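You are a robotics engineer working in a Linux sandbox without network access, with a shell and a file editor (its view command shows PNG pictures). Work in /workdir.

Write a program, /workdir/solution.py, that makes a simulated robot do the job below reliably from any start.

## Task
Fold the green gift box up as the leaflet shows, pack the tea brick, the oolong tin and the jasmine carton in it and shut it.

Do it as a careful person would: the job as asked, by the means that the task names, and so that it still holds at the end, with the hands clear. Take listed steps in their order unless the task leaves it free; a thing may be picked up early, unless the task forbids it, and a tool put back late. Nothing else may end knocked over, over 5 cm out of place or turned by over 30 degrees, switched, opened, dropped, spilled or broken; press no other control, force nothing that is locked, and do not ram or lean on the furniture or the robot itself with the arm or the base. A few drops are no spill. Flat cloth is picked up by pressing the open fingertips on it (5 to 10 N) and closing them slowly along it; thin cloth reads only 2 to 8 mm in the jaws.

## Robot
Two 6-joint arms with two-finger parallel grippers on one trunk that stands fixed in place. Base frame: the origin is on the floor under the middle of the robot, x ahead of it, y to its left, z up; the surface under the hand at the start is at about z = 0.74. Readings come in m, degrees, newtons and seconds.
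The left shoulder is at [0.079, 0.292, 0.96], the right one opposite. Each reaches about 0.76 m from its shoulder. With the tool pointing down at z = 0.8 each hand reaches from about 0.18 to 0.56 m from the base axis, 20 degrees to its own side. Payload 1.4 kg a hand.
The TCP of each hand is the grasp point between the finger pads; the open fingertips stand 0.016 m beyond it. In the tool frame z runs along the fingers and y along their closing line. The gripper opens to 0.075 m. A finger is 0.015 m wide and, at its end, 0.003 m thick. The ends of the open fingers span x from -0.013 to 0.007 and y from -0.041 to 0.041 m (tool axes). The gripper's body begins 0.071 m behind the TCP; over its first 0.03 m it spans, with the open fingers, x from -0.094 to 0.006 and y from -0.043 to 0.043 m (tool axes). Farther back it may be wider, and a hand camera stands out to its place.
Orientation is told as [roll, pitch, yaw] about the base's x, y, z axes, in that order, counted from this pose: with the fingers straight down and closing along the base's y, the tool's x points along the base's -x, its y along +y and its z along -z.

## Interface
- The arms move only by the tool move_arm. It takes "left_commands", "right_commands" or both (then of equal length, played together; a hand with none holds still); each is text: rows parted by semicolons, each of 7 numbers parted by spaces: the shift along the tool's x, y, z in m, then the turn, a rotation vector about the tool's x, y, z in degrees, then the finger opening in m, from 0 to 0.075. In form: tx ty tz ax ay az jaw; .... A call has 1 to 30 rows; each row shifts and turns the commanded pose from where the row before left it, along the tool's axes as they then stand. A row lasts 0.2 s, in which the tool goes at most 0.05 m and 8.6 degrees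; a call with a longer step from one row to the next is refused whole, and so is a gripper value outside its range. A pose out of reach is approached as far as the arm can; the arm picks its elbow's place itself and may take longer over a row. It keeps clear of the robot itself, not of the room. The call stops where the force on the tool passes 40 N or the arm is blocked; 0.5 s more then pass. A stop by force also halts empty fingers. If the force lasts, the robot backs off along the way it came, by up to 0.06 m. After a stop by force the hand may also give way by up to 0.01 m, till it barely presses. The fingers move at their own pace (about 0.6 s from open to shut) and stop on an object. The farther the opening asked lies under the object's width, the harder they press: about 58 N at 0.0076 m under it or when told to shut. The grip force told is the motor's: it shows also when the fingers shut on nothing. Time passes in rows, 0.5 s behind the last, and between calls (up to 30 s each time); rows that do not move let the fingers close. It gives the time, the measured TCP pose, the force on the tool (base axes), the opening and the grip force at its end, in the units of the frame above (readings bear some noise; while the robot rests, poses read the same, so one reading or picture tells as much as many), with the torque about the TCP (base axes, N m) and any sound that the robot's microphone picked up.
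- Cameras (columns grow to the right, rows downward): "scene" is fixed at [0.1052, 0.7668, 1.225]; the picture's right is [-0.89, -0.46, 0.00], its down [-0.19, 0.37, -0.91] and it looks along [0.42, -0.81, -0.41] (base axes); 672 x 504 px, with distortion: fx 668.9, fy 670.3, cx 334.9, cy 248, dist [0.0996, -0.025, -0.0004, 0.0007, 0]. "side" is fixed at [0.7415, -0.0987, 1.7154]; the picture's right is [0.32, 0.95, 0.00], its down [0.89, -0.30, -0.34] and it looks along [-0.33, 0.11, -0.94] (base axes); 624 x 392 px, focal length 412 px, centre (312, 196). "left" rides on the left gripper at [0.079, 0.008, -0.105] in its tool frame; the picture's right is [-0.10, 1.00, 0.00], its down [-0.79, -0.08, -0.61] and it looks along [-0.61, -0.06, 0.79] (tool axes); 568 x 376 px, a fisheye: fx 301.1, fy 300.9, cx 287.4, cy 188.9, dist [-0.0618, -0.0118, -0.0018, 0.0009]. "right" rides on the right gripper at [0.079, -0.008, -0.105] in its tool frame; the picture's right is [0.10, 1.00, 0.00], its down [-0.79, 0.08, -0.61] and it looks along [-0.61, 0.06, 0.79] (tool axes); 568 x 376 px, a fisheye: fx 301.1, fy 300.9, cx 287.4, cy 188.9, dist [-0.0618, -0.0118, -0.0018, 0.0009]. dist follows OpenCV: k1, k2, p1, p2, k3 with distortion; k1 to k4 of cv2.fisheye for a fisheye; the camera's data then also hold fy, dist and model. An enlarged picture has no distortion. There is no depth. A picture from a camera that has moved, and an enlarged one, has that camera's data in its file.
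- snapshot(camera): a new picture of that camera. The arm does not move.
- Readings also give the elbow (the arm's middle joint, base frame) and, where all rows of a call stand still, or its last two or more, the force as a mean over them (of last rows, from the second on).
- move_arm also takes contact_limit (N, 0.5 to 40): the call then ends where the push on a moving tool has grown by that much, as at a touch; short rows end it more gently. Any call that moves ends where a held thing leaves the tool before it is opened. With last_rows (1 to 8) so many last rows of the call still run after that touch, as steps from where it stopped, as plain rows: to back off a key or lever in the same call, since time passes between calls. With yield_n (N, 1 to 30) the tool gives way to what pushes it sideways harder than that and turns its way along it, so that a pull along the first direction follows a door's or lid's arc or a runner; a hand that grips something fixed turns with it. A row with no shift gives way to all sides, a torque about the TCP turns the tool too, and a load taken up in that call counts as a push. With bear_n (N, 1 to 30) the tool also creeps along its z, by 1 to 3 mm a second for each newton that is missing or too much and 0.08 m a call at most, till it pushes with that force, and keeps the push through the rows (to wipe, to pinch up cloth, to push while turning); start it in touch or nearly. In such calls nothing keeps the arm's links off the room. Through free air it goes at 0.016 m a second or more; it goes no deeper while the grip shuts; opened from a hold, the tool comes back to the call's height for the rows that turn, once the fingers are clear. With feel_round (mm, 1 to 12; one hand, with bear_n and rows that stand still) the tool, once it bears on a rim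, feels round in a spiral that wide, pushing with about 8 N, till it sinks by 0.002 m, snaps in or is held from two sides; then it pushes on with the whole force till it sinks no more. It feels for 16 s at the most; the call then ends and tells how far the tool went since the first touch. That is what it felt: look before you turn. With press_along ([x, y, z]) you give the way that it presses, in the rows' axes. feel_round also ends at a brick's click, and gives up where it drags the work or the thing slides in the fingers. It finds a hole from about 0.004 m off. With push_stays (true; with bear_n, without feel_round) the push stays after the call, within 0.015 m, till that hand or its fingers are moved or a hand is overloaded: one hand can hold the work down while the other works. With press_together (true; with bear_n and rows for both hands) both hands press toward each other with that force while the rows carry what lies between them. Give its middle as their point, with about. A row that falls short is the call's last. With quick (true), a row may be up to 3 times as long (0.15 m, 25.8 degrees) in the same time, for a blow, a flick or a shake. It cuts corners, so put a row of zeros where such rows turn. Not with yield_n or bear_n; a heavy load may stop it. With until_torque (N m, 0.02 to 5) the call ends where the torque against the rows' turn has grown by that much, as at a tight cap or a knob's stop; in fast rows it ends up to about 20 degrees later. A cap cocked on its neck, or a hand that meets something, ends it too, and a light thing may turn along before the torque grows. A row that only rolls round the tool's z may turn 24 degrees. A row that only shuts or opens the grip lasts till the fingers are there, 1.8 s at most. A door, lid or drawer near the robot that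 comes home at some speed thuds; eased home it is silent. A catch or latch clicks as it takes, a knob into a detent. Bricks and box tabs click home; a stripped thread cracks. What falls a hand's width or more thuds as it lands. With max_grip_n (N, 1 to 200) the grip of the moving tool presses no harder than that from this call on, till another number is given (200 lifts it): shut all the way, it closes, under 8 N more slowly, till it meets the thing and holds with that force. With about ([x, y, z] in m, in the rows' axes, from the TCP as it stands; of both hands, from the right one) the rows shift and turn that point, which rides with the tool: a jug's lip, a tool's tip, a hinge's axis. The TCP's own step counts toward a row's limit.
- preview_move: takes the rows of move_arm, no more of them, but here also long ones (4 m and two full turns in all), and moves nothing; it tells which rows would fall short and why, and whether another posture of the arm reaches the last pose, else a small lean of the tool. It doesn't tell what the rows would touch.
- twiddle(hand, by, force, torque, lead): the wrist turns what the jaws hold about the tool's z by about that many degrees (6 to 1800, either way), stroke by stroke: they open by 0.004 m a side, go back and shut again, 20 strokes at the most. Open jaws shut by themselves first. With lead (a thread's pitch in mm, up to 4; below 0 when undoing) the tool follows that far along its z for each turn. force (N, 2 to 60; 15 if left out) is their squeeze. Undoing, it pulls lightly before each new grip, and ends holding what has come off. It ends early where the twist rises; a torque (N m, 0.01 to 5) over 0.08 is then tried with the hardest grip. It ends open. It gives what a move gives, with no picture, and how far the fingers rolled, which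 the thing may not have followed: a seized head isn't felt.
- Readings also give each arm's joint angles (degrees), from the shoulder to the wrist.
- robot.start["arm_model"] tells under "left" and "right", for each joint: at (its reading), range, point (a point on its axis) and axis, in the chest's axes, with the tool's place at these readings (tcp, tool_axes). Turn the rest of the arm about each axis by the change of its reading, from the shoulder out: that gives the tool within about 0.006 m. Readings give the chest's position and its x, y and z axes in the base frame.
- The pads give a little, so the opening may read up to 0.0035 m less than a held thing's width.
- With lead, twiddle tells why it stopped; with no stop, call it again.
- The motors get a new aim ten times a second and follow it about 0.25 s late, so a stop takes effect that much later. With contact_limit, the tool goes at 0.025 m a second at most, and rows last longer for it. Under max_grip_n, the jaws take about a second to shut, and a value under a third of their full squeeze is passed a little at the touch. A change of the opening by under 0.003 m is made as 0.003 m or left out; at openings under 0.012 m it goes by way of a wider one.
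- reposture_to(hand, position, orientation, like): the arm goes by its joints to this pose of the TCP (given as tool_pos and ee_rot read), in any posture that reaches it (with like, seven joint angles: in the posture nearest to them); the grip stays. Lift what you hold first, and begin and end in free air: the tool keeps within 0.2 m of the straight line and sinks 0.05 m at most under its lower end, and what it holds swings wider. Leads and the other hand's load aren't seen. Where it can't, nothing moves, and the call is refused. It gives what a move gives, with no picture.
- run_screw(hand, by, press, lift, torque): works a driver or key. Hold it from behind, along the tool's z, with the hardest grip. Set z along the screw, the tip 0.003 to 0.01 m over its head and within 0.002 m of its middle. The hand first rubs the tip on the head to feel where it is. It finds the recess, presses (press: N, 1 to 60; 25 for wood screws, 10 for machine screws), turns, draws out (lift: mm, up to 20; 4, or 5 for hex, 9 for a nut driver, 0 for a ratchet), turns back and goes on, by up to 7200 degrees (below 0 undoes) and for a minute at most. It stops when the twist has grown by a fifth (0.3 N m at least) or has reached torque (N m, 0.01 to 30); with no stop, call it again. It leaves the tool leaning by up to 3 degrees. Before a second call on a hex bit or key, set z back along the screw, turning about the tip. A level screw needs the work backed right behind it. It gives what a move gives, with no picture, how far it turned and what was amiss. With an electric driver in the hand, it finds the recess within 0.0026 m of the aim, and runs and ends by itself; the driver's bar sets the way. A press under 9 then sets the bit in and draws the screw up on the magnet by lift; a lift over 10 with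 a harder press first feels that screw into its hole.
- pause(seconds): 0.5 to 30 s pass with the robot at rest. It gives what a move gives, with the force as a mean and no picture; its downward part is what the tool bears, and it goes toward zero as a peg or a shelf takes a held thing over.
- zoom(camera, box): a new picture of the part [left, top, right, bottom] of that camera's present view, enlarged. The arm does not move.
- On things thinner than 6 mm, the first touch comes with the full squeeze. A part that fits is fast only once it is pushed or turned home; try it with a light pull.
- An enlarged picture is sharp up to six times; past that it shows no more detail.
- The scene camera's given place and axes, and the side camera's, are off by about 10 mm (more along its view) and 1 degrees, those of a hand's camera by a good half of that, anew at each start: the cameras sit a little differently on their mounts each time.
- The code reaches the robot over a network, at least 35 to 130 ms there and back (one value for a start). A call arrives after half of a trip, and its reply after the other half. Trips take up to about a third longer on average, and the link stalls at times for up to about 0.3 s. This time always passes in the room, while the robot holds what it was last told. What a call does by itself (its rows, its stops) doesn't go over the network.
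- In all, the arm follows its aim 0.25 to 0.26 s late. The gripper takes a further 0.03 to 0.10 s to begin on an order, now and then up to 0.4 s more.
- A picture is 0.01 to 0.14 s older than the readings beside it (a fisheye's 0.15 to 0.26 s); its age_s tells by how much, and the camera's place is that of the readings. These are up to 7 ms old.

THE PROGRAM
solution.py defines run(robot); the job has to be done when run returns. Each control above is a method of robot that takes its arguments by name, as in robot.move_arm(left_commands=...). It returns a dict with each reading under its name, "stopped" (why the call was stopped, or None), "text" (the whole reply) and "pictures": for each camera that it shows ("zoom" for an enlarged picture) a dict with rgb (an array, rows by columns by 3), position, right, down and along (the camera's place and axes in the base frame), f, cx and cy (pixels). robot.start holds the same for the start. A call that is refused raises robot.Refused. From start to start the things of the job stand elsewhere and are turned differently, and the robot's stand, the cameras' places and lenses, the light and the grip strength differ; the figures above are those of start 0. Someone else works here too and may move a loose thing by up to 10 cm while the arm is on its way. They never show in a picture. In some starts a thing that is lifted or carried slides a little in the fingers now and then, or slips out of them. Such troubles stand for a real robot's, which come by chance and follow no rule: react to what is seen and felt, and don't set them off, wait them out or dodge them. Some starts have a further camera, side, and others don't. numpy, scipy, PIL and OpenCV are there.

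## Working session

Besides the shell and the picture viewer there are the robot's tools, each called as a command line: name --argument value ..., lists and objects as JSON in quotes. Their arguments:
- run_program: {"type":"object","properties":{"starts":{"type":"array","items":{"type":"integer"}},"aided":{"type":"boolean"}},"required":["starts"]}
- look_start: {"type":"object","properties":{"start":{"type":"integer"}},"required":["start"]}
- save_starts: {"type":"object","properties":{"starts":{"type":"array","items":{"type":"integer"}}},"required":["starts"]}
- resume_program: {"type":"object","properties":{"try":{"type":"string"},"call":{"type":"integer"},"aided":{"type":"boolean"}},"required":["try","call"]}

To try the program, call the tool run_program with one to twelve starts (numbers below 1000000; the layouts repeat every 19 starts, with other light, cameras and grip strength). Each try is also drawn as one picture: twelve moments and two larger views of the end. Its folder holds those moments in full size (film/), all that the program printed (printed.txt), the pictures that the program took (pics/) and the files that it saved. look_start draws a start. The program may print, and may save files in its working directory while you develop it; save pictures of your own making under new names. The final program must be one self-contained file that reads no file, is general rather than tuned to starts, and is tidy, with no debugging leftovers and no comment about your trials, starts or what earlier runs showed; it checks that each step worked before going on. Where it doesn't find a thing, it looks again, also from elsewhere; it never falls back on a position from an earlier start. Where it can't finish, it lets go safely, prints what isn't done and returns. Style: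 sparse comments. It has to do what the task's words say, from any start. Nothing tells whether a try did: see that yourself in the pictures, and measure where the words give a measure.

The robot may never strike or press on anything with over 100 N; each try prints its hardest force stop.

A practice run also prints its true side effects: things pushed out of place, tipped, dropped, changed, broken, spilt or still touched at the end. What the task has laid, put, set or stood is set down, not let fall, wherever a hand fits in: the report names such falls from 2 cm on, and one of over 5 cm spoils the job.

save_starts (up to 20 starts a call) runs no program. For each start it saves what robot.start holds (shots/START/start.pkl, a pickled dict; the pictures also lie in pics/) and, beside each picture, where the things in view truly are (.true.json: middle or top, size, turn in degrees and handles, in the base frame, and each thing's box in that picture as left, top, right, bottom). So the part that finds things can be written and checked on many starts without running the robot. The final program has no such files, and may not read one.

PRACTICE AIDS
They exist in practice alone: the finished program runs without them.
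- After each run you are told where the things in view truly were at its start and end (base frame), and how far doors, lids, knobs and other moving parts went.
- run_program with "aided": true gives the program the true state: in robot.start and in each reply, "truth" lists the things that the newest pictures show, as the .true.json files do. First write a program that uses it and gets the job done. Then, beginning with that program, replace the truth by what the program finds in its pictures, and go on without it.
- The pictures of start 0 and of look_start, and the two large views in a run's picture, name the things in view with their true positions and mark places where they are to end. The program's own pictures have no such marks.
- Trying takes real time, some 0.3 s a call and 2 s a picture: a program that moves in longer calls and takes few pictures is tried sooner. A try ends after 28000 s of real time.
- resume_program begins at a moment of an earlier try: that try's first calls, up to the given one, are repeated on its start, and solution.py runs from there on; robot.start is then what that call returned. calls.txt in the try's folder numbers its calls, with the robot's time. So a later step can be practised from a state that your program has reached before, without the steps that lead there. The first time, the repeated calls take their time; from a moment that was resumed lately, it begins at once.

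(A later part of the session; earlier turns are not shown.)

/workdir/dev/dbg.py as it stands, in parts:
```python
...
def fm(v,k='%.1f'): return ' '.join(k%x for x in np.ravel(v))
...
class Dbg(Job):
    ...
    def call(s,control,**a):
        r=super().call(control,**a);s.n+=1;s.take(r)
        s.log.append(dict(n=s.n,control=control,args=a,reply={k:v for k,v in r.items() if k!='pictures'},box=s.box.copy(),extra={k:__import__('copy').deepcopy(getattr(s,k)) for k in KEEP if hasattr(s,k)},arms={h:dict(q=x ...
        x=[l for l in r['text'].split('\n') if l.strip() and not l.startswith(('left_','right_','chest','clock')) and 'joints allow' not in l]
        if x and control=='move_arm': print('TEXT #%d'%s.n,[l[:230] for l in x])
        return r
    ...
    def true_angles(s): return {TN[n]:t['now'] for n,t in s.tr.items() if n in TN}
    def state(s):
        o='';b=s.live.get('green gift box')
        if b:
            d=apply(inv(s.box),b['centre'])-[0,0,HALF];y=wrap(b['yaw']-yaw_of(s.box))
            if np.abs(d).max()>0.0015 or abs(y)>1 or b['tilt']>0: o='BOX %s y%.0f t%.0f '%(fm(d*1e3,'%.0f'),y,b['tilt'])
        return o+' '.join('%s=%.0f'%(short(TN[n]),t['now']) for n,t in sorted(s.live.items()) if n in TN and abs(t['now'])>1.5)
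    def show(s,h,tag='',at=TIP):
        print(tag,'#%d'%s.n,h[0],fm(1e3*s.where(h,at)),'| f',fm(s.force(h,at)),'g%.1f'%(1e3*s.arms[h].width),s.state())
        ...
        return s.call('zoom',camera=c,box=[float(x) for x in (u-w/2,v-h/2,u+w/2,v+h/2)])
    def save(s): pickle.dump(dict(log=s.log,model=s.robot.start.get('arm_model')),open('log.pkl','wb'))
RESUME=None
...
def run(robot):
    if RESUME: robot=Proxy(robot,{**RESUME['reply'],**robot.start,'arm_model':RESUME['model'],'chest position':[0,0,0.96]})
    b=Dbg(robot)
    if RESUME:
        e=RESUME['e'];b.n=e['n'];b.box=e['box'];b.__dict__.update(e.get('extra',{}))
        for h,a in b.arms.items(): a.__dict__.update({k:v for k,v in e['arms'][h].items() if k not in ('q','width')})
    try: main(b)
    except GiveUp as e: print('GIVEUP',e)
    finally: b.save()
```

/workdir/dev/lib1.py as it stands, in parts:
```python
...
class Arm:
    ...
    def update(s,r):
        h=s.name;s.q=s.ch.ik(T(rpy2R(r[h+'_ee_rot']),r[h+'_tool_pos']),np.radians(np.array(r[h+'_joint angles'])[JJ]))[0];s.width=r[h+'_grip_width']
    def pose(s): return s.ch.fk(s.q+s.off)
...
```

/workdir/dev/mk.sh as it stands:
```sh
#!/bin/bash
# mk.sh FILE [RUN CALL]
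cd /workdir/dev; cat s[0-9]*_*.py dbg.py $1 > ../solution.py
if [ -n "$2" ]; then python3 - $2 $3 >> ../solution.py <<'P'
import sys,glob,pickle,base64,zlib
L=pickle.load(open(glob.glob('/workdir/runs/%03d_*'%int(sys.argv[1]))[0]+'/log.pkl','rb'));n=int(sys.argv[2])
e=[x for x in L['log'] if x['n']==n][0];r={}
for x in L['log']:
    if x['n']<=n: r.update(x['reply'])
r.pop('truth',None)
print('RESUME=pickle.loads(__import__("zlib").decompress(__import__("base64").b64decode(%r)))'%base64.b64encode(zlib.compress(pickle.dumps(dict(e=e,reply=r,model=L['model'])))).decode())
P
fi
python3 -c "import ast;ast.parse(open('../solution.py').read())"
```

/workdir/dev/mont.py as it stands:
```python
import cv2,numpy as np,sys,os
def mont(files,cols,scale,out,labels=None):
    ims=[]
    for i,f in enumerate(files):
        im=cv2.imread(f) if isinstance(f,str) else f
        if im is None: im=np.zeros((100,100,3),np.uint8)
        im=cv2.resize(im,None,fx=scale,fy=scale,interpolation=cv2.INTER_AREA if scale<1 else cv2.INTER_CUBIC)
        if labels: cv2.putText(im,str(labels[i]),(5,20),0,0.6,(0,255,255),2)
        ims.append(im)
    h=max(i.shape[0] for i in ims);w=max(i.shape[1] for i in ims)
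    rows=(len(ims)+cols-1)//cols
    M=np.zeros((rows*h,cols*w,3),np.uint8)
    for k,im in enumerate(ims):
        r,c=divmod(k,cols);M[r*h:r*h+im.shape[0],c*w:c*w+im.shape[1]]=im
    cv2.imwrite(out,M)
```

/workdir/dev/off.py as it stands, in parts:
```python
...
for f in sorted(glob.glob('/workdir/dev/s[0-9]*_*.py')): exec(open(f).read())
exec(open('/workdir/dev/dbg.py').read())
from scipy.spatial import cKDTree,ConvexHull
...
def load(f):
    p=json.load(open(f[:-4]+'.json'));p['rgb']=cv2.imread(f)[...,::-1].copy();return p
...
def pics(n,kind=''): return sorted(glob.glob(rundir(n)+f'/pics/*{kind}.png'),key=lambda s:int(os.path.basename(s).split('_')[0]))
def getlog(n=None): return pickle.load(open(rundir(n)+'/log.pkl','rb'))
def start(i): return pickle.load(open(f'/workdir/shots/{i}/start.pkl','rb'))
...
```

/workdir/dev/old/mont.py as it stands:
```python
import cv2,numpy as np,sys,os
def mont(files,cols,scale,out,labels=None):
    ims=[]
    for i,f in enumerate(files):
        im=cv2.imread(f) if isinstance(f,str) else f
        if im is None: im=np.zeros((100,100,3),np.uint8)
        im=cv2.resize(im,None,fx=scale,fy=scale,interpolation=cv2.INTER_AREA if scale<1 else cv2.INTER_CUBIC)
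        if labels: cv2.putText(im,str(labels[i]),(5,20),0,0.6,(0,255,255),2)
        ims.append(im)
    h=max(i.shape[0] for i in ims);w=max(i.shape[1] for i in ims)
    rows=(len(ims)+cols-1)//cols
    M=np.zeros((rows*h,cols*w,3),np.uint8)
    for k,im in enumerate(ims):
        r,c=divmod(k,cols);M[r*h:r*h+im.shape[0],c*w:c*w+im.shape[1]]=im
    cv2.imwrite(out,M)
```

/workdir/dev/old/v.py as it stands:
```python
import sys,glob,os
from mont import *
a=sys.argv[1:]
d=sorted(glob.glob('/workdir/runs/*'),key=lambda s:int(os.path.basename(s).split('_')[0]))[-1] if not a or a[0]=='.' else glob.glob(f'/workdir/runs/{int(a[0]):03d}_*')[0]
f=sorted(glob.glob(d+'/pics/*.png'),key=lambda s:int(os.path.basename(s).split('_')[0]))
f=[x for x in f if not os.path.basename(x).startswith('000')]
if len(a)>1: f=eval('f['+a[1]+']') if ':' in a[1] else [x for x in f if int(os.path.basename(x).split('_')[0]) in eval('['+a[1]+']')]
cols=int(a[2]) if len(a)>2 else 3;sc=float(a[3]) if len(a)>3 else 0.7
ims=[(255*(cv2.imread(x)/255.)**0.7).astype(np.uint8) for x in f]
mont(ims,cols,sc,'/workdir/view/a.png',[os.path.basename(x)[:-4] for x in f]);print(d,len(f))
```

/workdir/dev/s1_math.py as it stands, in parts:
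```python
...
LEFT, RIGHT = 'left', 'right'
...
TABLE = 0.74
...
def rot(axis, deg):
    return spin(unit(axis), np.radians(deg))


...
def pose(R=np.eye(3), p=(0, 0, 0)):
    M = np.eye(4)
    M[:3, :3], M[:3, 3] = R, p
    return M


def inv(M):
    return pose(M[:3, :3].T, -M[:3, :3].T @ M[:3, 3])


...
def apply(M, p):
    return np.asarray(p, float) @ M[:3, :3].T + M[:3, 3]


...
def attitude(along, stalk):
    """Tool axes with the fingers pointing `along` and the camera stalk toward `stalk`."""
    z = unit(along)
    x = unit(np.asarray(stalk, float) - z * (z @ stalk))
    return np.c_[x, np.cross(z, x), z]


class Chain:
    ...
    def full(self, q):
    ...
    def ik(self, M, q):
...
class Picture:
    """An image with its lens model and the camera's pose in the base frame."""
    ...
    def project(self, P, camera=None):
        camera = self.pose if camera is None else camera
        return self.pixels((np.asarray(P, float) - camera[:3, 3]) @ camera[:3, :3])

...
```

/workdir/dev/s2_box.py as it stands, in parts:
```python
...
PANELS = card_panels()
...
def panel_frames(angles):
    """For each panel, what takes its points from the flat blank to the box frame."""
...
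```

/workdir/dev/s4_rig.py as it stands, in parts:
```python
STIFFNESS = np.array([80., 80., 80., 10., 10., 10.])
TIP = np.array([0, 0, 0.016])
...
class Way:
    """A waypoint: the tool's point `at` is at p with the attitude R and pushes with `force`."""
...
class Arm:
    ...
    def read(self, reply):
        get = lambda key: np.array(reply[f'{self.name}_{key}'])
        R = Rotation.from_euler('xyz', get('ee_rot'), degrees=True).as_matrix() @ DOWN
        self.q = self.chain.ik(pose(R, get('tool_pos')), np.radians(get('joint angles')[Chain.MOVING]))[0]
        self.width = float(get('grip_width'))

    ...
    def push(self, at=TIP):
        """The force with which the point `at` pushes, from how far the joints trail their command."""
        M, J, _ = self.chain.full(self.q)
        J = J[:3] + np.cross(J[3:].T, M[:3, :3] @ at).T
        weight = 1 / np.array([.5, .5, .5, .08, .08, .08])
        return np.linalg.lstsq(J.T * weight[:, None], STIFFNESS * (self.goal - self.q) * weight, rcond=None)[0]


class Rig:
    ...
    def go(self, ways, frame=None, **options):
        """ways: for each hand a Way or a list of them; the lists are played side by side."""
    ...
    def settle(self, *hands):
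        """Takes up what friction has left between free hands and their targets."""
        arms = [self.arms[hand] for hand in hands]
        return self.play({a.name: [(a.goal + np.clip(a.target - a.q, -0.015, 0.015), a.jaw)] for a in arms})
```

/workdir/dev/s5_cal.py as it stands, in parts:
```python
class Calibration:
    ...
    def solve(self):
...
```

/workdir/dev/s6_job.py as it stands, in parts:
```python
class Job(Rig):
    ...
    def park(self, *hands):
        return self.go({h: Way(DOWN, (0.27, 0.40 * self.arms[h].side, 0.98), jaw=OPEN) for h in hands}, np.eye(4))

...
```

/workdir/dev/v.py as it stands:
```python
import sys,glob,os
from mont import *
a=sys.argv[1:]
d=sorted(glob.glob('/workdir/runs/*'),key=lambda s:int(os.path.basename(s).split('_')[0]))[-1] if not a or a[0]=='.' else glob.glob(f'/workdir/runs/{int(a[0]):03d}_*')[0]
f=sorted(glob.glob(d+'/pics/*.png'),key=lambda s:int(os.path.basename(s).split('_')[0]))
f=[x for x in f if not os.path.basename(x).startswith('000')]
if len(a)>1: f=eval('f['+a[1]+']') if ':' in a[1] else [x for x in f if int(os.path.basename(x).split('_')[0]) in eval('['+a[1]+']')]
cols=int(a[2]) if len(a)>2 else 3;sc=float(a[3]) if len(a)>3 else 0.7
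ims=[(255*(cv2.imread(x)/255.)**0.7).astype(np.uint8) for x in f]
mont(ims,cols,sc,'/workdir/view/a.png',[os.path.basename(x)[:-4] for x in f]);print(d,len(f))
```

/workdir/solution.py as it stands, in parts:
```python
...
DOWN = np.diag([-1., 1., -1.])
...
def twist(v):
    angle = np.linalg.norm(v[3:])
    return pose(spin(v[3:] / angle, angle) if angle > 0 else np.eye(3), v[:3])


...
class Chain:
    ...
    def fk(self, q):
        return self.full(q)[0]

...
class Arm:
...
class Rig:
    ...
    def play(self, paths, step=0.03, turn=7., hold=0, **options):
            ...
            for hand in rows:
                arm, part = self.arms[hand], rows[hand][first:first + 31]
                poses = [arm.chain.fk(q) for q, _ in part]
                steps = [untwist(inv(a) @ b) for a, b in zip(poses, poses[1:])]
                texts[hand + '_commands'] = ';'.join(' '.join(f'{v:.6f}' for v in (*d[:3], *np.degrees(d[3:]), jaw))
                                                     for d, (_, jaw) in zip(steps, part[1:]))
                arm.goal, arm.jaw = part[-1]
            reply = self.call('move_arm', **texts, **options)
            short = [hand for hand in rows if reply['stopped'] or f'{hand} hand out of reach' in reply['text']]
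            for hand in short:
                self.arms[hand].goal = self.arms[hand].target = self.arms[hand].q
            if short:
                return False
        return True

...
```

```bash
cd /workdir/dev; sed -i "s/and 'joints allow' not in l\]/and 'joints allow' not in l and 'stops so far' not in l]/" dbg.py; grep -v "stops so far" ../runs/021_start1/printed.txt | cut -c1-220 | head -24; python3 v.py . -2: 2 0.8
```

```text
over #71 r 29.7 -41.0 7.5 | f -0.4 0.2 -1.0 g74.9 BOX -1 -5 1 y1 t0 
down #72 r 32.1 -42.1 0.0 | f -0.2 0.3 -21.0 g74.5 BOX -1 -5 -0 y1 t0 
shut #73 r 31.3 -47.4 0.0 | f -0.1 -0.1 -21.0 g66.5 BOX -1 -6 -0 y1 t0 
12 tilt -7.1 #74 r 30.8 -45.3 0.3 | f 0.1 0.1 -20.7 g66.1 BOX -1 -6 -0 y1 t0 front=11
25 tilt -18.4 #75 r 30.9 -52.3 0.9 | f 0.1 0.8 -19.3 g57.0 BOX -1 -5 -0 y1 t0 front=21
35 tilt -20.5 #76 r 30.5 -61.9 6.0 | f 0.0 0.0 0.0 g54.0 BOX -0 -5 1 y1 t0 front=4
45 tilt -34.2 #77 r 33.1 -55.2 -1.0 | f 0.2 3.5 -15.3 g40.7 BOX -0 -6 1 y1 t0 front=3
55 tilt -42.0 #78 r 33.3 -48.5 -0.7 | f 0.5 3.2 -16.2 g40.7 BOX -3 -1 1 y3 t0 front=3
62 tilt -47.4 #79 r 33.4 -44.9 -1.2 | f 0.4 2.0 -16.8 g40.7 BOX -4 2 1 y4 t0 front=3
70 tilt -54.2 #80 r 33.1 -40.7 -1.8 | f 0.3 0.0 -17.8 g40.7 BOX -4 3 1 y4 t0 front=4
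open #83 r 33.7 -59.8 28.5 | f -0.2 0.8 -19.5 g73.3 BOX -4 4 1 y4 t0 front=4
out #84 r 33.8 -52.2 81.5 | f -0.7 -2.6 1.0 g74.9 BOX -4 7 1 y4 t0 front=4
at #86 l 24.8 -123.4 9.2 | f 0.0 0.0 0.0 g39.9 BOX -4 7 1 y4 t0 front=4
60 M-0.48 #89 l 34.5 -83.5 25.2 | f -0.0 -1.0 1.3 g0.0 BOX -5 18 1 y8 t0 front=4
  free #90 l 31.2 -69.5 19.7 | f -0.1 -0.7 1.1 g60.0 BOX -5 18 1 y8 t0 front=4
75 M-0.65 #93 l 30.4 -73.8 31.1 | f 0.8 0.1 1.2 g0.0 BOX -7 19 1 y8 t0 front=4
  free #94 l 29.8 -66.7 19.4 | f 0.2 0.1 2.2 g60.4 BOX -7 19 1 y8 t0 front=4
90 M-1.40 #97 l 30.4 -61.3 34.1 | f 0.5 0.1 0.5 g0.0 BOX -7 19 1 y8 t0 front=4
  free #98 l 30.1 -59.7 20.9 | f 0.2 0.3 2.0 g59.7 BOX -7 19 1 y8 t0 front=4
100 M-0.92 #101 l 29.0 -50.7 33.1 | f 0.3 0.0 0.3 g0.0 BOX -6 21 1 y7 t0 front=4
  free #102 l 29.9 -54.9 19.5 | f 0.1 0.4 2.3 g59.7 BOX -6 21 1 y7 t0 front=4
110 M-0.07 #105 l 27.3 -42.9 29.4 | f 0.3 0.3 0.4 g0.0 BOX -5 23 1 y7 t0 front=4
  free #106 l 30.2 -51.0 17.8 | f -0.0 0.8 2.2 g59.7 BOX -5 23 1 y7 t0 front=4
120 M-0.97 #109 l 27.2 -33.7 23.9 | f 0.3 0.3 0.6 g0.0 BOX -5 23 1 y7 t0 front=4
/workdir/runs/021_start1 2
```

```bash
cd /workdir/dev; python3 - <<'E'
from off import *
L=getlog(21)['log']
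for e in L:
    if 73<=e['n']<=77: print(e['n'],e['reply']['stopped'],[l for l in e['reply']['text'].split('\n') if not l.startswith(('left','chest','right_j','right_el'))],e['args'].get('right_commands','').count(';')+1)
E
cat ../runs/021_start1/calls.txt | sed -n 72,80p | cut -c1-200
```

```text
73 None ['clock: 155.0', 'right_tool_pos: [0.3516, 0.0802, 0.7572]', 'right_ee_rot: [-0.3, 0.5, 0.4]', 'right_contact_force: [2.3, 1.8, 22.2]', 'right_mean force: [0.78, 0.62, 20.87]', 'right_wrist_torque: [-0.86, 0.11, 0.04]', 'right_grip_width: 0.0665', 'right_finger_force: 17.0', "right joints allow a turn about the tool's z of: [70.0, -170.0]"] 5
74 None ['clock: 157.5', 'right_tool_pos: [0.3523, 0.0752, 0.7632]', 'right_ee_rot: [8.7, -0.5, 0.4]', 'right_contact_force: [0.0, 2.4, 20.9]', 'right_wrist_torque: [-0.95, -0.01, 0.05]', 'right_grip_width: 0.0661', 'right_finger_force: 16.8', "right joints allow a turn about the tool's z of: [70.0, -170.0]"] 7
75 None ['clock: 159.4', 'right_tool_pos: [0.3523, 0.0731, 0.7689]', 'right_ee_rot: [20.0, -0.9, 0.6]', 'right_contact_force: [-1.5, 1.2, 17.9]', 'right_wrist_torque: [-0.67, 0.07, 0.0]', 'right_grip_width: 0.057', 'right_finger_force: 7.9', "right joints allow a turn about the tool's z of: [70.0, -170.0]"] 6
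76 stopped in row 1 (right hand): the force on the tool passed its limit at 40 N (the readings are from after the stop); the commanded pose is now the measured one ['clock: 160.2', 'right_tool_pos: [0.3527, 0.0802, 0.7745]', 'right_ee_rot: [22.1, -0.6, 0.6]', 'right_contact_force: [1.7, 0.7, -1.6]', 'right_wrist_torque: [0.12, 0.0, -0.04]', 'right_grip_width: 0.054', 'right_finger_force: 0.0', "right joints allow a turn about the tool's z of: [70.0, -170.0]", 'stops so far: 1, the hardest at 40 N', 'stopped in row 1 (right hand): the force on the tool passed its limit at 40 N (the readings are from after the stop); the commanded pose is now the measured one'] 4
77 None ['clock: 165.7', 'right_tool_pos: [0.3504, 0.061, 0.7683]', 'right_ee_rot: [35.7, -1.1, 1.0]', 'right_contact_force: [0.3, 7.4, 15.2]', 'right_wrist_torque: [-0.09, 0.15, -0.07]', 'right_grip_width: 0.0407', 'right_finger_force: 0.1', "right joints allow a turn about the tool's z of: [80.0, -160.0]", 'stops so far: 1, the hardest at 40 N'] 25
72 148.6 s move_arm
73 155.0 s move_arm
74 157.5 s move_arm
75 159.4 s move_arm
76 160.2 s move_arm
77 165.7 s move_arm
78 166.9 s move_arm
79 167.9 s move_arm
80 169.1 s move_arm
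```

```bash
cd /workdir/dev; cat >> s2_box.py <<'E'
def crease(name, angles):
    """Frame of a crease in the box: x along it, y toward the unfolded panel, z off the parent's inside."""
    parent, point, axis, _ = PANELS[name]
    return panel_frames(angles)[parent] @ pose(np.c_[axis, np.cross(Z, axis), Z], point)


E
cat > xlib.py <<'E'
def astride(a,stalk,pitch=0):
    return rot(X,a)@rot(Z,pitch)@attitude(-Y,stalk*X)
def polar(a,r,x=0): return np.array([x,r*np.cos(np.radians(a)),r*np.sin(np.radians(a))])
def inner_tip(stalk,w): return TIP+Y*w/2*np.sign(astride(0,stalk)[2,1])
def moment(b,h,F):
    a=b.arms[h];J=a.chain.full(a.q)[1];wr=np.linalg.solve(J.T,STIFFNESS*(a.goal-a.q));R=F[:3,:3].T
    return (R@wr[3:]+np.cross(apply(inv(F),a.pose[:3,3]),R@wr[:3]))[0]
def toolang(b,h,F):
    z=-F[:3,:3].T@b.arms[h].pose[:3,2];return np.degrees(np.arctan2(z[2],z[1]))%360
def sh(b,h,F,tag,at=TIP,names=None):
    a=b.arms[h];A=b.true_angles()
    print(tag,'#%d'%b.n,'t%.0f'%toolang(b,h,F),fm(1e3*apply(inv(F)@a.pose,at),'%.0f'),'f',fm(F[:3,:3].T@a.push(at),'%.0f'),'g%.0f'%(a.width*1e3),b.state())
E
sed -i 's/cat s\[0-9\]\*_\*.py dbg.py \$1/cat s[0-9]*_*.py dbg.py xlib.py $1/' mk.sh
sed -i "s#^exec(open('/workdir/dev/dbg.py').read())#exec(open('/workdir/dev/dbg.py').read());exec(open('/workdir/dev/xlib.py').read())#" off.py
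cat > x6.py <<'E'
def main(b):
    b.call('snapshot',camera='scene')
    H=RIGHT;S=-1;F=b.box@crease('front',{});x=-.03
    def P(t,w,jaw,N,dz=0,d=0.001): return Way(astride(90+t,S),(x,-d,.0015+dz),-N*Z,jaw,inner_tip(S,w))
    b.go({H:[P(-2,.066,.066,0,.1),P(-2,.066,.066,0,.005)]},F);b.settle(H)
    for T in (22,35,50,50):
        w=.066
        b.go({H:P(-2,w,w,15)},F,step=.01)
        b.go({H:P(-2,.058,.03,15)},F,hold=5,max_grip_n=25);w=b.arms[H].width;sh(b,H,F,'shut',inner_tip(S,w))
        ok=b.go({H:P(T,w,None,15)},F,step=.005,turn=3);sh(b,H,F,'%d'%T,inner_tip(S,w))
        b.go({H:P(T,.066,.066,8)},F,hold=2)
        b.go({H:P(0,.066,.066,8)},F);sh(b,H,F,' rest',inner_tip(S,.066))
        if b.true_angles()['front']>35: break
    b.go({H:P(0,.066,.066,0,.08)},F);b.park(H)
    a0=b.true_angles()['front'];H=LEFT
    if a0<30: return
    g=lambda a,r=.04,jaw=None,f=0: Way(astride(a,S),polar(a,r,x)+.003*Y,-f*Z,jaw,(0,0,0))
    b.go({H:[g(a0,.14,.03),g(a0,.08),g(a0)]},F)
    for a1 in (60,75,90,100,110,120,'wait',70,50,110):
        w=a1=='wait';a1=120 if w else a1
        a0=b.true_angles()['front']
        b.go({H:g(a0)},F,step=0.01);b.go({H:g(a0,jaw=0)},F,hold=3,max_grip_n=50)
        b.go({H:[g(a,f=3) for a in np.linspace(a0,a1,5)[1:]]},F,step=0.01)
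        sh(b,H,F,'%d M%.2f'%(a1,moment(b,H,F)),(0,0,0))
        if w: b.call('pause',seconds=30)
        b.go({H:g(a1,jaw=0.06)},F,hold=3);print('   free',b.true_angles()['front'])
    b.call('pause',seconds=30);b.show(H)
E
./mk.sh x6.py 18 68
```

```text
(no output)
```

resume_program --try "018_start1" --call 68 --aided true

```text
start 1: the program ran to its end; ended at 200 s after 25 calls; force stops 0; side effects: none; picture: runs/022_start1/film.png
truly, at the start (base frame, m): green gift box middle [0.416, -0.169, 0.741], turned 175.0 degrees; tea brick middle [0.422, 0.198, 0.75], turned -94.0 degrees; green gift box inside top [0.415, -0.173, 0.743], turned 175.0 degrees; oolong tin middle [0.396, 0.279, 0.751], turned -149.0 degrees; jasmine carton middle [0.462, -0.5, 0.751], turned 97.0 degrees; green gift box right back ear middle [0.296, -0.241, 0.741], turned to 0.0 degrees (shut 90.0, open 0.0); green gift box right outer wall middle [0.294, -0.159, 0.741], turned to -0.0 degrees (shut 90.0, open 0.0); green gift box back wall middle [0.409, -0.252, 0.741], turned to -0.0 degrees (shut 90.0, open 0.0); green gift box right lid wing middle [0.299, -0.325, 0.741], turned to 0.0 degrees (shut 90.0, open 0.0); green gift box right wall top middle [0.261, -0.156, 0.741], turned to 0.0 degrees (shut 90.0, open 0.0); green gift box right inner wall middle [0.23, -0.153, 0.741], turned to 0.0 degrees (shut 90.0, open 0.0); green gift box lid middle [0.402, -0.333, 0.741], turned to -0.0 degrees (shut 90.0, open 0.0); green gift box right front ear middle [0.309, -0.078, 0.741], turned to -0.0 degrees (shut 90.0, open 0.0); green gift box front wall middle [0.423, -0.087, 0.741], turned to 0.0 degrees (shut 90.0, open 0.0); green gift box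 tuck flap middle [0.395, -0.41, 0.741], turned to -0.0 degrees (shut 90.0, open 0.0); green gift box left back ear middle [0.522, -0.26, 0.741], turned to 0.0 degrees (shut 90.0, open 0.0)
truly, at the end (base frame, m): green gift box middle [0.388, -0.023, 0.742], turned -180.0 degrees; tea brick middle [0.422, 0.198, 0.75], turned -94.0 degrees; green gift box inside top [0.388, -0.027, 0.743], turned -180.0 degrees; oolong tin middle [0.396, 0.279, 0.751], turned -149.0 degrees; jasmine carton middle [0.462, -0.5, 0.751], turned 97.0 degrees; green gift box tuck flap middle [0.389, -0.265, 0.742], turned to 0.2 degrees (shut 90.0, open 0.0); green gift box right lid wing middle [0.286, -0.189, 0.742], turned to 0.4 degrees (shut 90.0, open 0.0); green gift box lid middle [0.389, -0.187, 0.741], turned to 0.0 degrees (shut 90.0, open 0.0); green gift box right back ear middle [0.275, -0.105, 0.742], turned to 0.1 degrees (shut 90.0, open 0.0); green gift box left lid wing middle [0.492, -0.187, 0.742], turned to 0.2 degrees (shut 90.0, open 0.0); green gift box back wall middle [0.389, -0.106, 0.742], turned to -0.0 degrees (shut 90.0, open 0.0); green gift box right front ear middle [0.274, 0.058, 0.742], turned to 0.8 degrees (shut 90.0, open 0.0); green gift box front wall middle [0.388, 0.06, 0.742], turned to 0.0 degrees (shut 90.0, open 0.0); green gift box left back ear middle [0.502, -0.104, 0.742], turned to 0.2 degrees (shut 90.0, open 0.0)
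truly, parts that move: green gift box right back ear turns from 90 (shut) to 0 (open) degrees: 0 at the start, 0 to 0.1 on the way, 0.1 at the end; green gift box right outer wall turns from 90 (shut) to 0 (open) degrees: -0 at the start, -0 to 0.3 on the way, 0.1 at the end; green gift box back wall turns from 90 (shut) to 0 (open) degrees: -0 at the start, -0.1 to -0 on the way, -0 at the end; green gift box right lid wing turns from 90 (shut) to 0 (open) degrees: 0 at the start, 0 to 0.4 on the way, 0.4 at the end; green gift box right wall top turns from 90 (shut) to 0 (open) degrees: 0 at the start, 0 to 0 on the way, -0 at the end; green gift box right inner wall turns from 90 (shut) to 0 (open) degrees: 0 at the start, 0 to 0 on the way, -0 at the end; green gift box lid turns from 90 (shut) to 0 (open) degrees: -0 at the start, -0 to -0 on the way, 0 at the end; green gift box right front ear turns from 90 (shut) to 0 (open) degrees: -0 at the start, -0 to 0.8 on the way, 0.8 at the end
shut #73 t90 -27 22 -0 f -0 -0 -14 g30 BOX -1 0 -0 y1 t0 
22 #74 t115 -29 18 0 f 0 -4 -11 g29 BOX -1 0 -0 y1 t0 
 rest #76 t91 -30 2 1 f 0 -1 -8 g66 BOX -1 15 -0 y2 t0 
shut #78 t87 -31 8 -0 f -1 1 -14 g32 BOX -1 13 1 y2 t0 
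35 #79 t125 -30 4 -1 f -0 -2 -12 g29 BOX -1 13 1 y2 t0 
 rest #81 t91 -30 4 1 f 0 -1 -8 g66 BOX -0 17 -0 y2 t0 
shut #83 t87 -31 8 -0 f -0 1 -14 g31 BOX -0 15 1 y2 t0 
50 #84 t139 -31 2 -1 f 0 -2 -13 g29 BOX -0 15 1 y2 t0 
 rest #86 t92 -27 9 1 f -0 -1 -7 g66 BOX -2 12 -0 y1 t0 
shut #88 t88 -28 14 -0 f -1 1 -14 g30 BOX -2 11 1 y1 t0 
50 #89 t140 -28 6 -1 f -0 -4 -11 g29 BOX -1 12 1 y0 t0 
 rest #91 t92 -26 9 1 f -0 -1 -7 g66 BOX -2 13 1 y0 t0
```

```bash
cd /workdir/dev; python3 - <<'E'
s=open('x6.py').read()
s=s.replace("""    def P(t,w,jaw,N,dz=0,d=0.001): return Way(astride(90+t,S),(x,-d,.0015+dz),-N*Z,jaw,inner_tip(S,w))
    b.go({H:[P(-2,.066,.066,0,.1),P(-2,.066,.066,0,.005)]},F);b.settle(H)""","""    def P(t,w,jaw,N,dz=0,d=0.001,share=0):
        W=Way(astride(90+t,S),(x,-d,.0015+dz),-N*Z,jaw,inner_tip(S,w));W.at=inner_tip(S,w*(1-2*share));return W
    b.go({H:[P(-3,.072,.072,0,.1,.006),P(-3,.072,.072,0,.005,.006)]},F);b.settle(H)""")
s=s.replace("""        w=.066
        b.go({H:P(-2,w,w,15)},F,step=.01)
        b.go({H:P(-2,.058,.03,15)},F,hold=5""","""        w=.072
        b.go({H:P(-3,w,w,15,0,.006,.6)},F,step=.01)
        b.go({H:P(-3,.058,.03,15,share=.6)},F,hold=5""")
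s=s.replace("P(T,.066,.066,8)","P(T,.072,.072,8,0,.006)").replace("P(0,.066,.066,8)","P(0,.072,.072,8,0,.006)").replace("inner_tip(S,.066)","inner_tip(S,.072)")
open('x6.py','w').write(s)
E
./mk.sh x6.py 18 68
```

```text
(no output)
```

resume_program --try "018_start1" --call 68 --aided true

```text
start 1: the program ran to its end; ended at 140 s after 1 calls; force stops 0; side effects: none; picture: runs/023_start1/film.png
truly, at the start (base frame, m): green gift box middle [0.416, -0.169, 0.741], turned 175.0 degrees; tea brick middle [0.422, 0.198, 0.75], turned -94.0 degrees; green gift box inside top [0.415, -0.173, 0.743], turned 175.0 degrees; oolong tin middle [0.396, 0.279, 0.751], turned -149.0 degrees; jasmine carton middle [0.462, -0.5, 0.751], turned 97.0 degrees; green gift box right back ear middle [0.296, -0.241, 0.741], turned to 0.0 degrees (shut 90.0, open 0.0); green gift box right outer wall middle [0.294, -0.159, 0.741], turned to -0.0 degrees (shut 90.0, open 0.0); green gift box back wall middle [0.409, -0.252, 0.741], turned to -0.0 degrees (shut 90.0, open 0.0); green gift box right lid wing middle [0.299, -0.325, 0.741], turned to 0.0 degrees (shut 90.0, open 0.0); green gift box right wall top middle [0.261, -0.156, 0.741], turned to 0.0 degrees (shut 90.0, open 0.0); green gift box right inner wall middle [0.23, -0.153, 0.741], turned to 0.0 degrees (shut 90.0, open 0.0); green gift box lid middle [0.402, -0.333, 0.741], turned to -0.0 degrees (shut 90.0, open 0.0); green gift box right front ear middle [0.309, -0.078, 0.741], turned to -0.0 degrees (shut 90.0, open 0.0); green gift box front wall middle [0.423, -0.087, 0.741], turned to 0.0 degrees (shut 90.0, open 0.0); green gift box tuck flap middle [0.395, -0.41, 0.741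], turned to -0.0 degrees (shut 90.0, open 0.0); green gift box left back ear middle [0.522, -0.26, 0.741], turned to 0.0 degrees (shut 90.0, open 0.0)
truly, at the end (base frame, m): green gift box middle [0.387, -0.005, 0.742], turned -179.0 degrees; tea brick middle [0.422, 0.198, 0.75], turned -94.0 degrees; green gift box inside top [0.387, -0.009, 0.743], turned -179.0 degrees; oolong tin middle [0.396, 0.279, 0.751], turned -149.0 degrees; jasmine carton middle [0.462, -0.5, 0.751], turned 97.0 degrees; green gift box tuck flap middle [0.39, -0.247, 0.742], turned to 0.3 degrees (shut 90.0, open 0.0); green gift box right lid wing middle [0.285, -0.171, 0.742], turned to 0.2 degrees (shut 90.0, open 0.0); green gift box lid middle [0.389, -0.169, 0.741], turned to 0.0 degrees (shut 90.0, open 0.0); green gift box right back ear middle [0.274, -0.088, 0.742], turned to 0.1 degrees (shut 90.0, open 0.0); green gift box left lid wing middle [0.492, -0.169, 0.742], turned to 0.2 degrees (shut 90.0, open 0.0); green gift box back wall middle [0.388, -0.088, 0.742], turned to -0.0 degrees (shut 90.0, open 0.0); green gift box right front ear middle [0.272, 0.075, 0.742], turned to 0.0 degrees (shut 90.0, open 0.0); green gift box front wall middle [0.386, 0.078, 0.742], turned to 0.0 degrees (shut 90.0, open 0.0)
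truly, parts that move: green gift box right back ear turns from 90 (shut) to 0 (open) degrees: 0 at the start, 0 to 0.1 on the way, 0.1 at the end; green gift box right outer wall turns from 90 (shut) to 0 (open) degrees: -0 at the start, -0 to -0 on the way, -0 at the end; green gift box back wall turns from 90 (shut) to 0 (open) degrees: -0 at the start, -0 to -0 on the way, -0 at the end; green gift box right lid wing turns from 90 (shut) to 0 (open) degrees: 0 at the start, 0 to 0.2 on the way, 0.2 at the end; green gift box right wall top turns from 90 (shut) to 0 (open) degrees: 0 at the start, 0 to 0 on the way, 0 at the end; green gift box right inner wall turns from 90 (shut) to 0 (open) degrees: 0 at the start, 0 to 0 on the way, 0 at the end; green gift box lid turns from 90 (shut) to 0 (open) degrees: -0 at the start, -0 to -0 on the way, 0 at the end; green gift box right front ear turns from 90 (shut) to 0 (open) degrees: -0 at the start, -0 to -0 on the way, 0 at the end
GIVEUP the right hand cannot reach a pose that it needs
```

```bash
cd /workdir/dev; cat > t5.py <<'E'
from off import *
a=ARMS[LEFT];print(np.degrees(a.chain.limits).round().tolist())
# left arm, crease along world x; tool lean about x (positive = wrist toward own side)
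for stalk in (-1,1):
  for pitch in (0,15):
    print('stalk',stalk,'pitch(wrist toward robot)',pitch)
    for x in (.30,.34,.38,.42):
        o=[]
        for y in (-.11,-.055,0,.055,.11,.2):
            ok=[]
            for t in range(-80,91,5):
                R=rot(X,-t)@rot(Y,-pitch)@attitude(-Z,stalk*X)
                q,m=a.chain.ik(Way(R,(x,y,TABLE+.003)).pose,a.chain.rest if stalk<0 else a.chain.rest+np.r_[0,0,0,0,0,-2.])
                if m<1e-3 and min((q-a.chain.limits[:,0]).min(),(a.chain.limits[:,1]-q).min())>.05: ok.append(t)
            o.append('%4d..%3d'%(min(ok),max(ok)) if ok else '    -    ')
        print(x,' '.join(o))
E
python3 t5.py
```

```text
[[-148.0, 173.0], [-88.0, 118.0], [2.0, 175.0], [-88.0, 88.0], [2.0, 178.0], [-118.0, 118.0]]
stalk -1 pitch(wrist toward robot) 0
0.3   -5.. 80  -20.. 75  -30.. 80  -35.. 80  -45.. 85  -60.. 85
0.34    0.. 85  -15.. 80  -25.. 80  -35.. 85  -40.. 85  -60.. 80
0.38    5.. 85   -5.. 85  -15.. 85  -30.. 85  -40.. 85  -55.. 80
0.42   15.. 90    5.. 90  -10.. 85  -20.. 85  -30.. 85  -50.. 80
stalk -1 pitch(wrist toward robot) 15
0.3  -15.. 70  -25.. 65  -35.. 65  -45.. 65  -55.. 75  -70.. 85
0.34  -10.. 75  -25.. 70  -35.. 70  -45.. 75  -55.. 80  -70.. 85
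0.38   -5.. 80  -20.. 75  -30.. 75  -40.. 75  -50.. 80  -65.. 80
0.42    0.. 85  -10.. 80  -25.. 80  -35.. 80  -45.. 85  -65.. 85
stalk 1 pitch(wrist toward robot) 0
0.3  -15.. 70  -25.. 65  -35..-30  -45..-35  -55..-45  -70..-55
0.34   60.. 75   70.. 70     -         -      -50..-50  -65..-60
0.38   70.. 80   75.. 75     -         -         -         -    
0.42   70.. 80   75.. 80   80.. 80   85.. 85     -         -    
stalk 1 pitch(wrist toward robot) 15
0.3  -25.. 65  -35.. 60  -40.. 55  -50..-30  -60..-40  -75..-55
0.34  -20.. 70  -30.. 65  -40..-35  -50..-45  -60..-50  -75..-65
0.38   50.. 70   60.. 65     -         -      -60..-60  -75..-70
0.42   60.. 75   65.. 70   70.. 70     -         -         -    
```

```bash
cd /workdir/dev; cat > dry.py <<'E'
# dry run of solution.py on a kinematic stand-in: finds python errors and unreachable poses
import sys,pickle,numpy as np,io,contextlib,os
os.chdir('/tmp');G={};exec(open('/workdir/solution.py').read(),G);globals().update({k:v for k,v in G.items() if not k.startswith('__')})
S=pickle.load(open('/workdir/shots/1/start.pkl','rb'))
class Fake:
    class Refused(Exception): pass
    def __init__(s):
        s.start=dict(S);R=G['RESUME']
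        if R: s.start.update(R['reply']);s.start['arm_model']=R['model']
        s.a={h:Arm(h,s.start) for h in (LEFT,RIGHT)}
        if R:
            for h in s.a: s.a[h].q=R['e']['arms'][h]['goal']
        s.M={h:a.chain.fk(a.q) for h,a in s.a.items()}
    def reply(s,text=''):
        r=dict(text=text,stopped=None,pictures={})
        for h,a in s.a.items():
            M=a.chain.fk(a.q);r[h+'_tool_pos']=M[:3,3];r[h+'_ee_rot']=Rotation.from_matrix(M[:3,:3]@DOWN).as_euler('xyz',degrees=True)
            r[h+'_joint angles']=np.insert(np.degrees(a.q),2,0);r[h+'_grip_width']=a.width;r[h+'_finger_force']=10;r[h+'_contact_force']=[0,0,0]
        return r
    def move_arm(s,left_commands=None,right_commands=None,**k):
        t=''
        for h,c in ((LEFT,left_commands),(RIGHT,right_commands)):
            for row in (c or '').split(';') if c else []:
                v=np.array(row.split(),float);assert 0<=v[6]<=.075 and np.linalg.norm(v[:3])<=.05 and np.linalg.norm(v[3:6])<=8.6,v
                s.M[h]=s.M[h]@twist(np.r_[v[:3],np.radians(v[3:6])]);a=s.a[h];a.q,m=a.chain.ik(s.M[h],a.q);a.width=max(v[6],.003)
                if m>1e-3: t=h+' hand out of reach';s.M[h]=a.chain.fk(a.q)
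        return s.reply(t)
    def snapshot(s,camera): return {**s.reply(),'pictures':{camera:S['pictures'][camera]}}
    def zoom(s,camera,box): return {**s.reply(),'pictures':{'zoom':S['pictures']['scene']}}
    def pause(s,seconds): return s.reply()
class A(dict):
    def __missing__(s,k): return float(sys.argv[1]) if len(sys.argv)>1 else 40.
G['Dbg'].true_angles=lambda s:A()
buf=io.StringIO()
try:
    with contextlib.redirect_stdout(buf): G['run'](Fake())
finally:
    L=buf.getvalue().split('\n');bad=[i for i,l in enumerate(L) if 'GIVEUP' in l or 'TEXT' in l]
    print('dry: %d lines'%len(L),[L[max(i-1,0)][:60]+' >> '+L[i][:150] for i in bad[:4]])
E
sed -i "s/    except GiveUp as e: print('GIVEUP',e)/    except GiveUp as e: print('GIVEUP',e,[(f.name,f.lineno) for f in __import__('traceback').extract_tb(e.__traceback__)][1:])/" dbg.py
cat > x6.py <<'E'
def main(b):
    b.call('snapshot',camera='scene')
    H=LEFT;S=-1;F=b.box@crease('front',{});x=-.03;pit=0
    def P(t,w,jaw,N,dz=0,d=0.001,share=0):
        W=Way(astride(90+t,S,pit),(x,-d,.0015+dz),-N*Z,jaw,inner_tip(S,w));W.at=inner_tip(S,w*(1-2*share));return W
    b.go({H:[P(-3,.072,.072,0,.08,.006),P(-3,.072,.072,0,.005,.006)]},F);b.settle(H)
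    for T in (27,37,37,37):
        w=.072
        b.go({H:P(-3,w,w,15,0,.006,.6)},F,step=.01)
        b.go({H:P(-3,.058,.03,15,share=.6)},F,hold=5,max_grip_n=25);w=b.arms[H].width;sh(b,H,F,'shut',inner_tip(S,w))
        ok=b.go({H:P(T,w,None,15)},F,step=.005,turn=3);sh(b,H,F,'%d'%T,inner_tip(S,w))
        b.go({H:P(T,.072,.072,8,0,.006)},F,hold=2);pit=15
        b.go({H:P(0,.072,.072,8,0,.006)},F);sh(b,H,F,' rest',inner_tip(S,.072))
        if b.true_angles()['front']>35: break
    b.go({H:P(0,.072,.072,0,.08)},F)
    a0=b.true_angles()['front']
    if a0<20: return
    g=lambda a,r=.04,jaw=None,f=0: Way(astride(a,S,15),polar(a,r,x)+.003*Y,-f*Z,jaw,(0,0,0))
    b.go({H:[g(50,.13,.03),g(a0,.09),g(a0)]},F)
    for a1 in (60,75,90,100,110,120,'wait',70,50,110):
        w=a1=='wait';a1=120 if w else a1
        a0=b.true_angles()['front']
        b.go({H:g(a0)},F,step=0.01);b.go({H:g(a0,jaw=0)},F,hold=3,max_grip_n=50)
        b.go({H:[g(a,f=3) for a in np.linspace(a0,a1,5)[1:]]},F,step=0.01)
        sh(b,H,F,'%d M%.2f'%(a1,moment(b,H,F)),(0,0,0))
        if w: b.call('pause',seconds=30)
        b.go({H:g(a1,jaw=0.06)},F,hold=3);print('   free',b.true_angles()['front'])
    b.call('pause',seconds=30);b.show(H)
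E
./mk.sh x6.py 18 68; python3 dry.py 25
```

```text
dry: 34 lines []
```

resume_program --try "018_start1" --call 68 --aided true

```text
start 1: the program ran to its end; ended at 186 s after 24 calls; force stops 0; side effects: none; picture: runs/024_start1/film.png
truly, at the start (base frame, m): green gift box middle [0.416, -0.169, 0.741], turned 175.0 degrees; tea brick middle [0.422, 0.198, 0.75], turned -94.0 degrees; green gift box inside top [0.415, -0.173, 0.743], turned 175.0 degrees; oolong tin middle [0.396, 0.279, 0.751], turned -149.0 degrees; jasmine carton middle [0.462, -0.5, 0.751], turned 97.0 degrees; green gift box right back ear middle [0.296, -0.241, 0.741], turned to 0.0 degrees (shut 90.0, open 0.0); green gift box right outer wall middle [0.294, -0.159, 0.741], turned to -0.0 degrees (shut 90.0, open 0.0); green gift box back wall middle [0.409, -0.252, 0.741], turned to -0.0 degrees (shut 90.0, open 0.0); green gift box right lid wing middle [0.299, -0.325, 0.741], turned to 0.0 degrees (shut 90.0, open 0.0); green gift box right wall top middle [0.261, -0.156, 0.741], turned to 0.0 degrees (shut 90.0, open 0.0); green gift box right inner wall middle [0.23, -0.153, 0.741], turned to 0.0 degrees (shut 90.0, open 0.0); green gift box lid middle [0.402, -0.333, 0.741], turned to -0.0 degrees (shut 90.0, open 0.0); green gift box right front ear middle [0.309, -0.078, 0.741], turned to -0.0 degrees (shut 90.0, open 0.0); green gift box front wall middle [0.423, -0.087, 0.741], turned to 0.0 degrees (shut 90.0, open 0.0); green gift box tuck flap middle [0.395, -0.41, 0.741], turned to -0.0 degrees (shut 90.0, open 0.0); green gift box left back ear middle [0.522, -0.26, 0.741], turned to 0.0 degrees (shut 90.0, open 0.0)
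truly, at the end (base frame, m): green gift box middle [0.385, -0.009, 0.741], turned -178.0 degrees; tea brick middle [0.422, 0.198, 0.75], turned -94.0 degrees; green gift box inside top [0.385, -0.013, 0.743], turned -178.0 degrees; oolong tin middle [0.396, 0.279, 0.751], turned -149.0 degrees; jasmine carton middle [0.462, -0.5, 0.751], turned 97.0 degrees; green gift box front wall middle [0.383, 0.074, 0.742], turned to 0.0 degrees (shut 90.0, open 0.0); green gift box right front ear middle [0.27, 0.07, 0.742], turned to 0.1 degrees (shut 90.0, open 0.0); green gift box right outer wall middle [0.263, -0.012, 0.742], turned to 0.1 degrees (shut 90.0, open 0.0); green gift box left front ear middle [0.497, 0.076, 0.742], turned to 0.3 degrees (shut 90.0, open 0.0); green gift box right wall top middle [0.231, -0.013, 0.742], turned to -0.0 degrees (shut 90.0, open 0.0); green gift box right inner wall middle [0.199, -0.014, 0.742], turned to -0.0 degrees (shut 90.0, open 0.0); green gift box back wall middle [0.388, -0.092, 0.742], turned to 0.0 degrees (shut 90.0, open 0.0); green gift box left outer wall middle [0.508, -0.005, 0.742], turned to 0.0 degrees (shut 90.0, open 0.0); green gift box right back ear middle [0.274, -0.093, 0.742], turned to 0.1 degrees (shut 90.0, open 0.0); green gift box left wall top middle [0.54, -0.005, 0.742], turned to 0.0 degrees (shut 90.0, open 0.0); green gift box left back ear middle [0.501, -0.087, 0.742], turned to 0.2 degrees (shut 90.0, open 0.0)
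truly, parts that move: green gift box right back ear turns from 90 (shut) to 0 (open) degrees: 0 at the start, 0 to 0.1 on the way, 0.1 at the end; green gift box right outer wall turns from 90 (shut) to 0 (open) degrees: -0 at the start, -0 to 0.2 on the way, 0.1 at the end; green gift box back wall turns from 90 (shut) to 0 (open) degrees: -0 at the start, -0.1 to -0 on the way, 0 at the end; green gift box right lid wing turns from 90 (shut) to 0 (open) degrees: 0 at the start, 0 to 0.2 on the way, 0.2 at the end; green gift box right wall top turns from 90 (shut) to 0 (open) degrees: 0 at the start, 0 to 0 on the way, -0 at the end; green gift box right inner wall turns from 90 (shut) to 0 (open) degrees: 0 at the start, 0 to 0 on the way, -0 at the end; green gift box lid turns from 90 (shut) to 0 (open) degrees: -0 at the start, -0 to -0 on the way, 0 at the end; green gift box right front ear turns from 90 (shut) to 0 (open) degrees: -0 at the start, -0 to 0.1 on the way, 0.1 at the end
shut #73 t88 -32 11 -5 f -0 -2 -13 g46 BOX -1 -6 1 y1 t0 
27 #74 t119 -32 8 -7 f 0 -1 -11 g29 BOX -1 -3 1 y1 t0 
 rest #76 t95 -31 16 -2 f -0 -3 -10 g72 BOX -1 -3 1 y1 t0 
shut #78 t89 -33 24 -3 f -0 -2 -15 g33 BOX -1 -5 1 y1 t0 
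37 #79 t131 -33 19 -3 f -1 -3 -12 g30 BOX -1 -5 1 y1 t0 
 rest #81 t96 -33 20 -2 f -0 -4 -11 g72 BOX -0 -3 1 y1 t0 
shut #83 t90 -33 23 -3 f -0 -3 -15 g36 BOX -0 -4 -0 y1 t0 
37 #84 t130 -34 17 -4 f -0 -3 -12 g28 BOX -0 -5 1 y1 t0 
 rest #86 t96 -33 21 -2 f -0 -4 -11 g72 BOX -0 -4 -0 y1 t0 
shut #88 t90 -34 23 -3 f -0 -3 -15 g35 BOX -0 -4 -0 y1 t0 
37 #89 t130 -34 18 -3 f -0 -3 -12 g30 BOX -0 -5 1 y1 t0 
 rest #91 t96 -34 20 -2 f -0 -4 -11 g71 BOX -0 -3 1 y1 t0
```

```bash
cd /workdir/dev; python3 - <<'E'
from off import *
e=[x for x in getlog(18)['log'] if x['n']==68][0]
for h in e['arms']: print(h,'off',fm(np.degrees(e['arms'][h]['offset'])),'mount',fm(e['arms'][h]['mount'][:3]*1e3),fm(np.degrees(e['arms'][h]['mount'][3:]),'%.2f'))
f=pics(18,'left')[-3:]+pics(18,'right')[-3:]
mont([(255*(cv2.imread(x)/255.)**0.6).astype(np.uint8) for x in f],3,1.0,'/workdir/view/a.png',[os.path.basename(x) for x in f])
E
```

```text
left off 0.8 0.6 0.1 -1.5 0.3 -0.9 mount -1.7 2.1 -2.2 -0.43 -0.15 -0.01
right off -0.5 0.1 0.5 0.5 1.3 -0.1 mount 1.8 -4.0 -6.7 0.68 -0.17 -0.20
```

View /workdir/view/a.png

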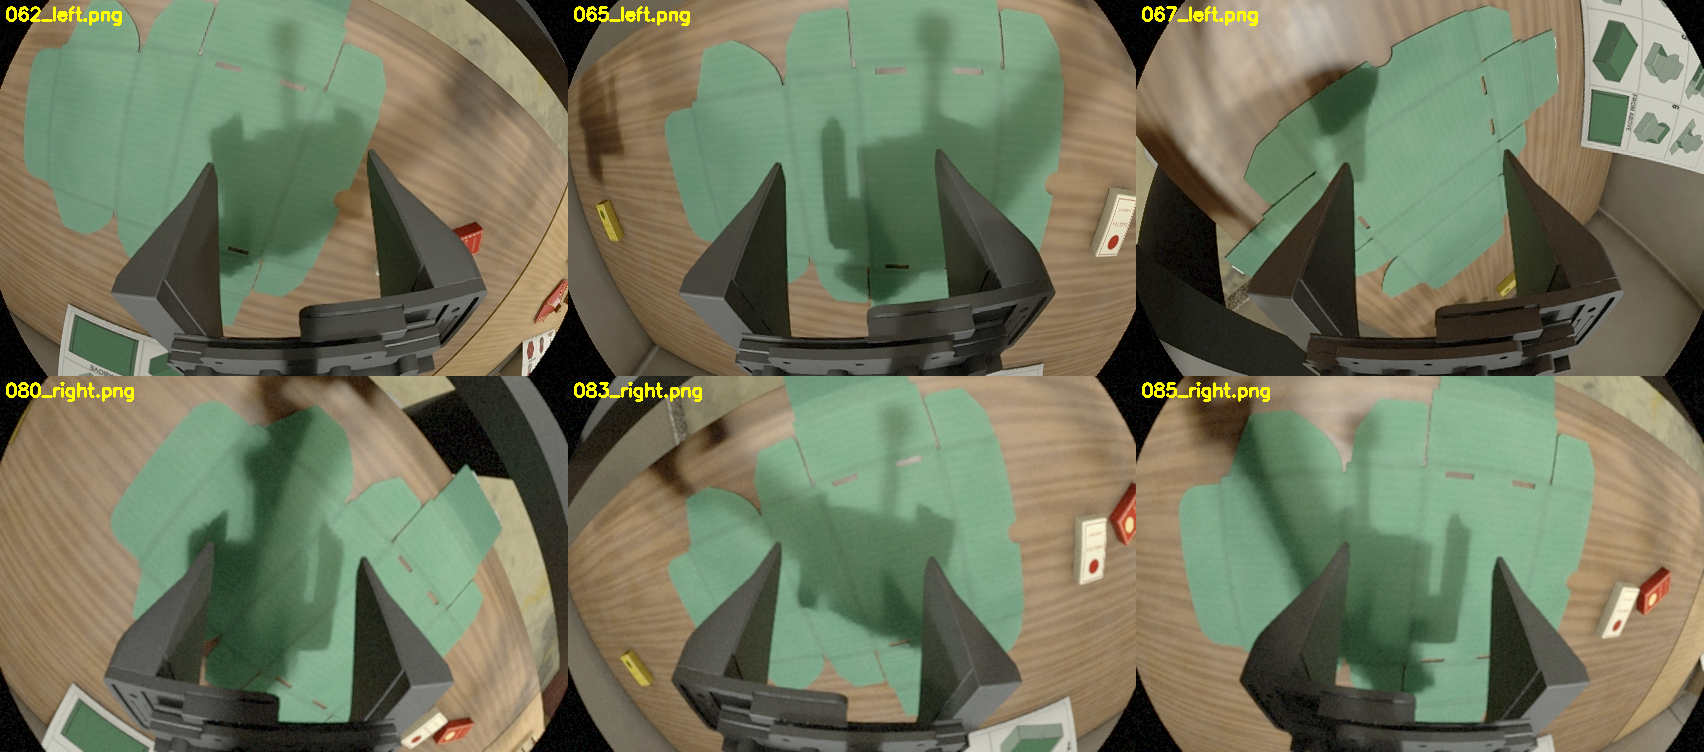

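```bash
cd /workdir/dev; cat > t6.py <<'E'
from off import *
e=[x for x in getlog(18)['log'] if x['n']==68][0];L=getlog(18)
ims=[]
for h in (LEFT,RIGHT):
    P=[load(f) for f in pics(18,h)[1:]]
    C=np.sort([cv2.GaussianBlur(p['rgb'].astype(np.float32),(0,0),.6)@[-1,1,0] for p in P],0)[-2]
    pic=Picture(P[-1]);a=Arm(h,start(1))
    # nominal mount from the start picture
    p0=Picture(start(1)['pictures'][h]);Mn=inv(a.chain.fk(a.q))@p0.pose
    M=Mn@twist(e['arms'][h]['mount']);print(h,pic.f,fm(Mn[:3,3]*1e3),fm(M[:3,3]*1e3))
    im=cv2.cvtColor(np.clip(C*4,0,255).astype(np.uint8),cv2.COLOR_GRAY2BGR);K=4
    im=cv2.resize(im[130:310,100:490],None,fx=K,fy=K,interpolation=cv2.INTER_CUBIC)
    for s in (-1,1):
        pts=[(5.5,0,16),(-6,0,16),(5.5,2.4,16),(6,6.5,-10),(6,21,-44),(6,22,-55),(7,0,-55),(-38,0,-10),(-60,0,-27)]
        for p in pts:
            uv=pic.project(np.array([p[0],s*(p[1]+37.5),p[2]])/1e3,M);cv2.circle(im,tuple(((uv-(100,130))*K).round().astype(int)),3,(0,0,255),-1)
    ims.append(im)
cv2.imwrite('/workdir/view/a.png',np.concatenate(ims,0)[::1])
E
python3 t6.py
```

```text
left [301.1 300.9] 78.8 8.3 -104.8 78.7 6.5 -107.8
right [301.1 300.9] 79.3 -7.3 -104.7 86.7 -6.2 -107.5
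```

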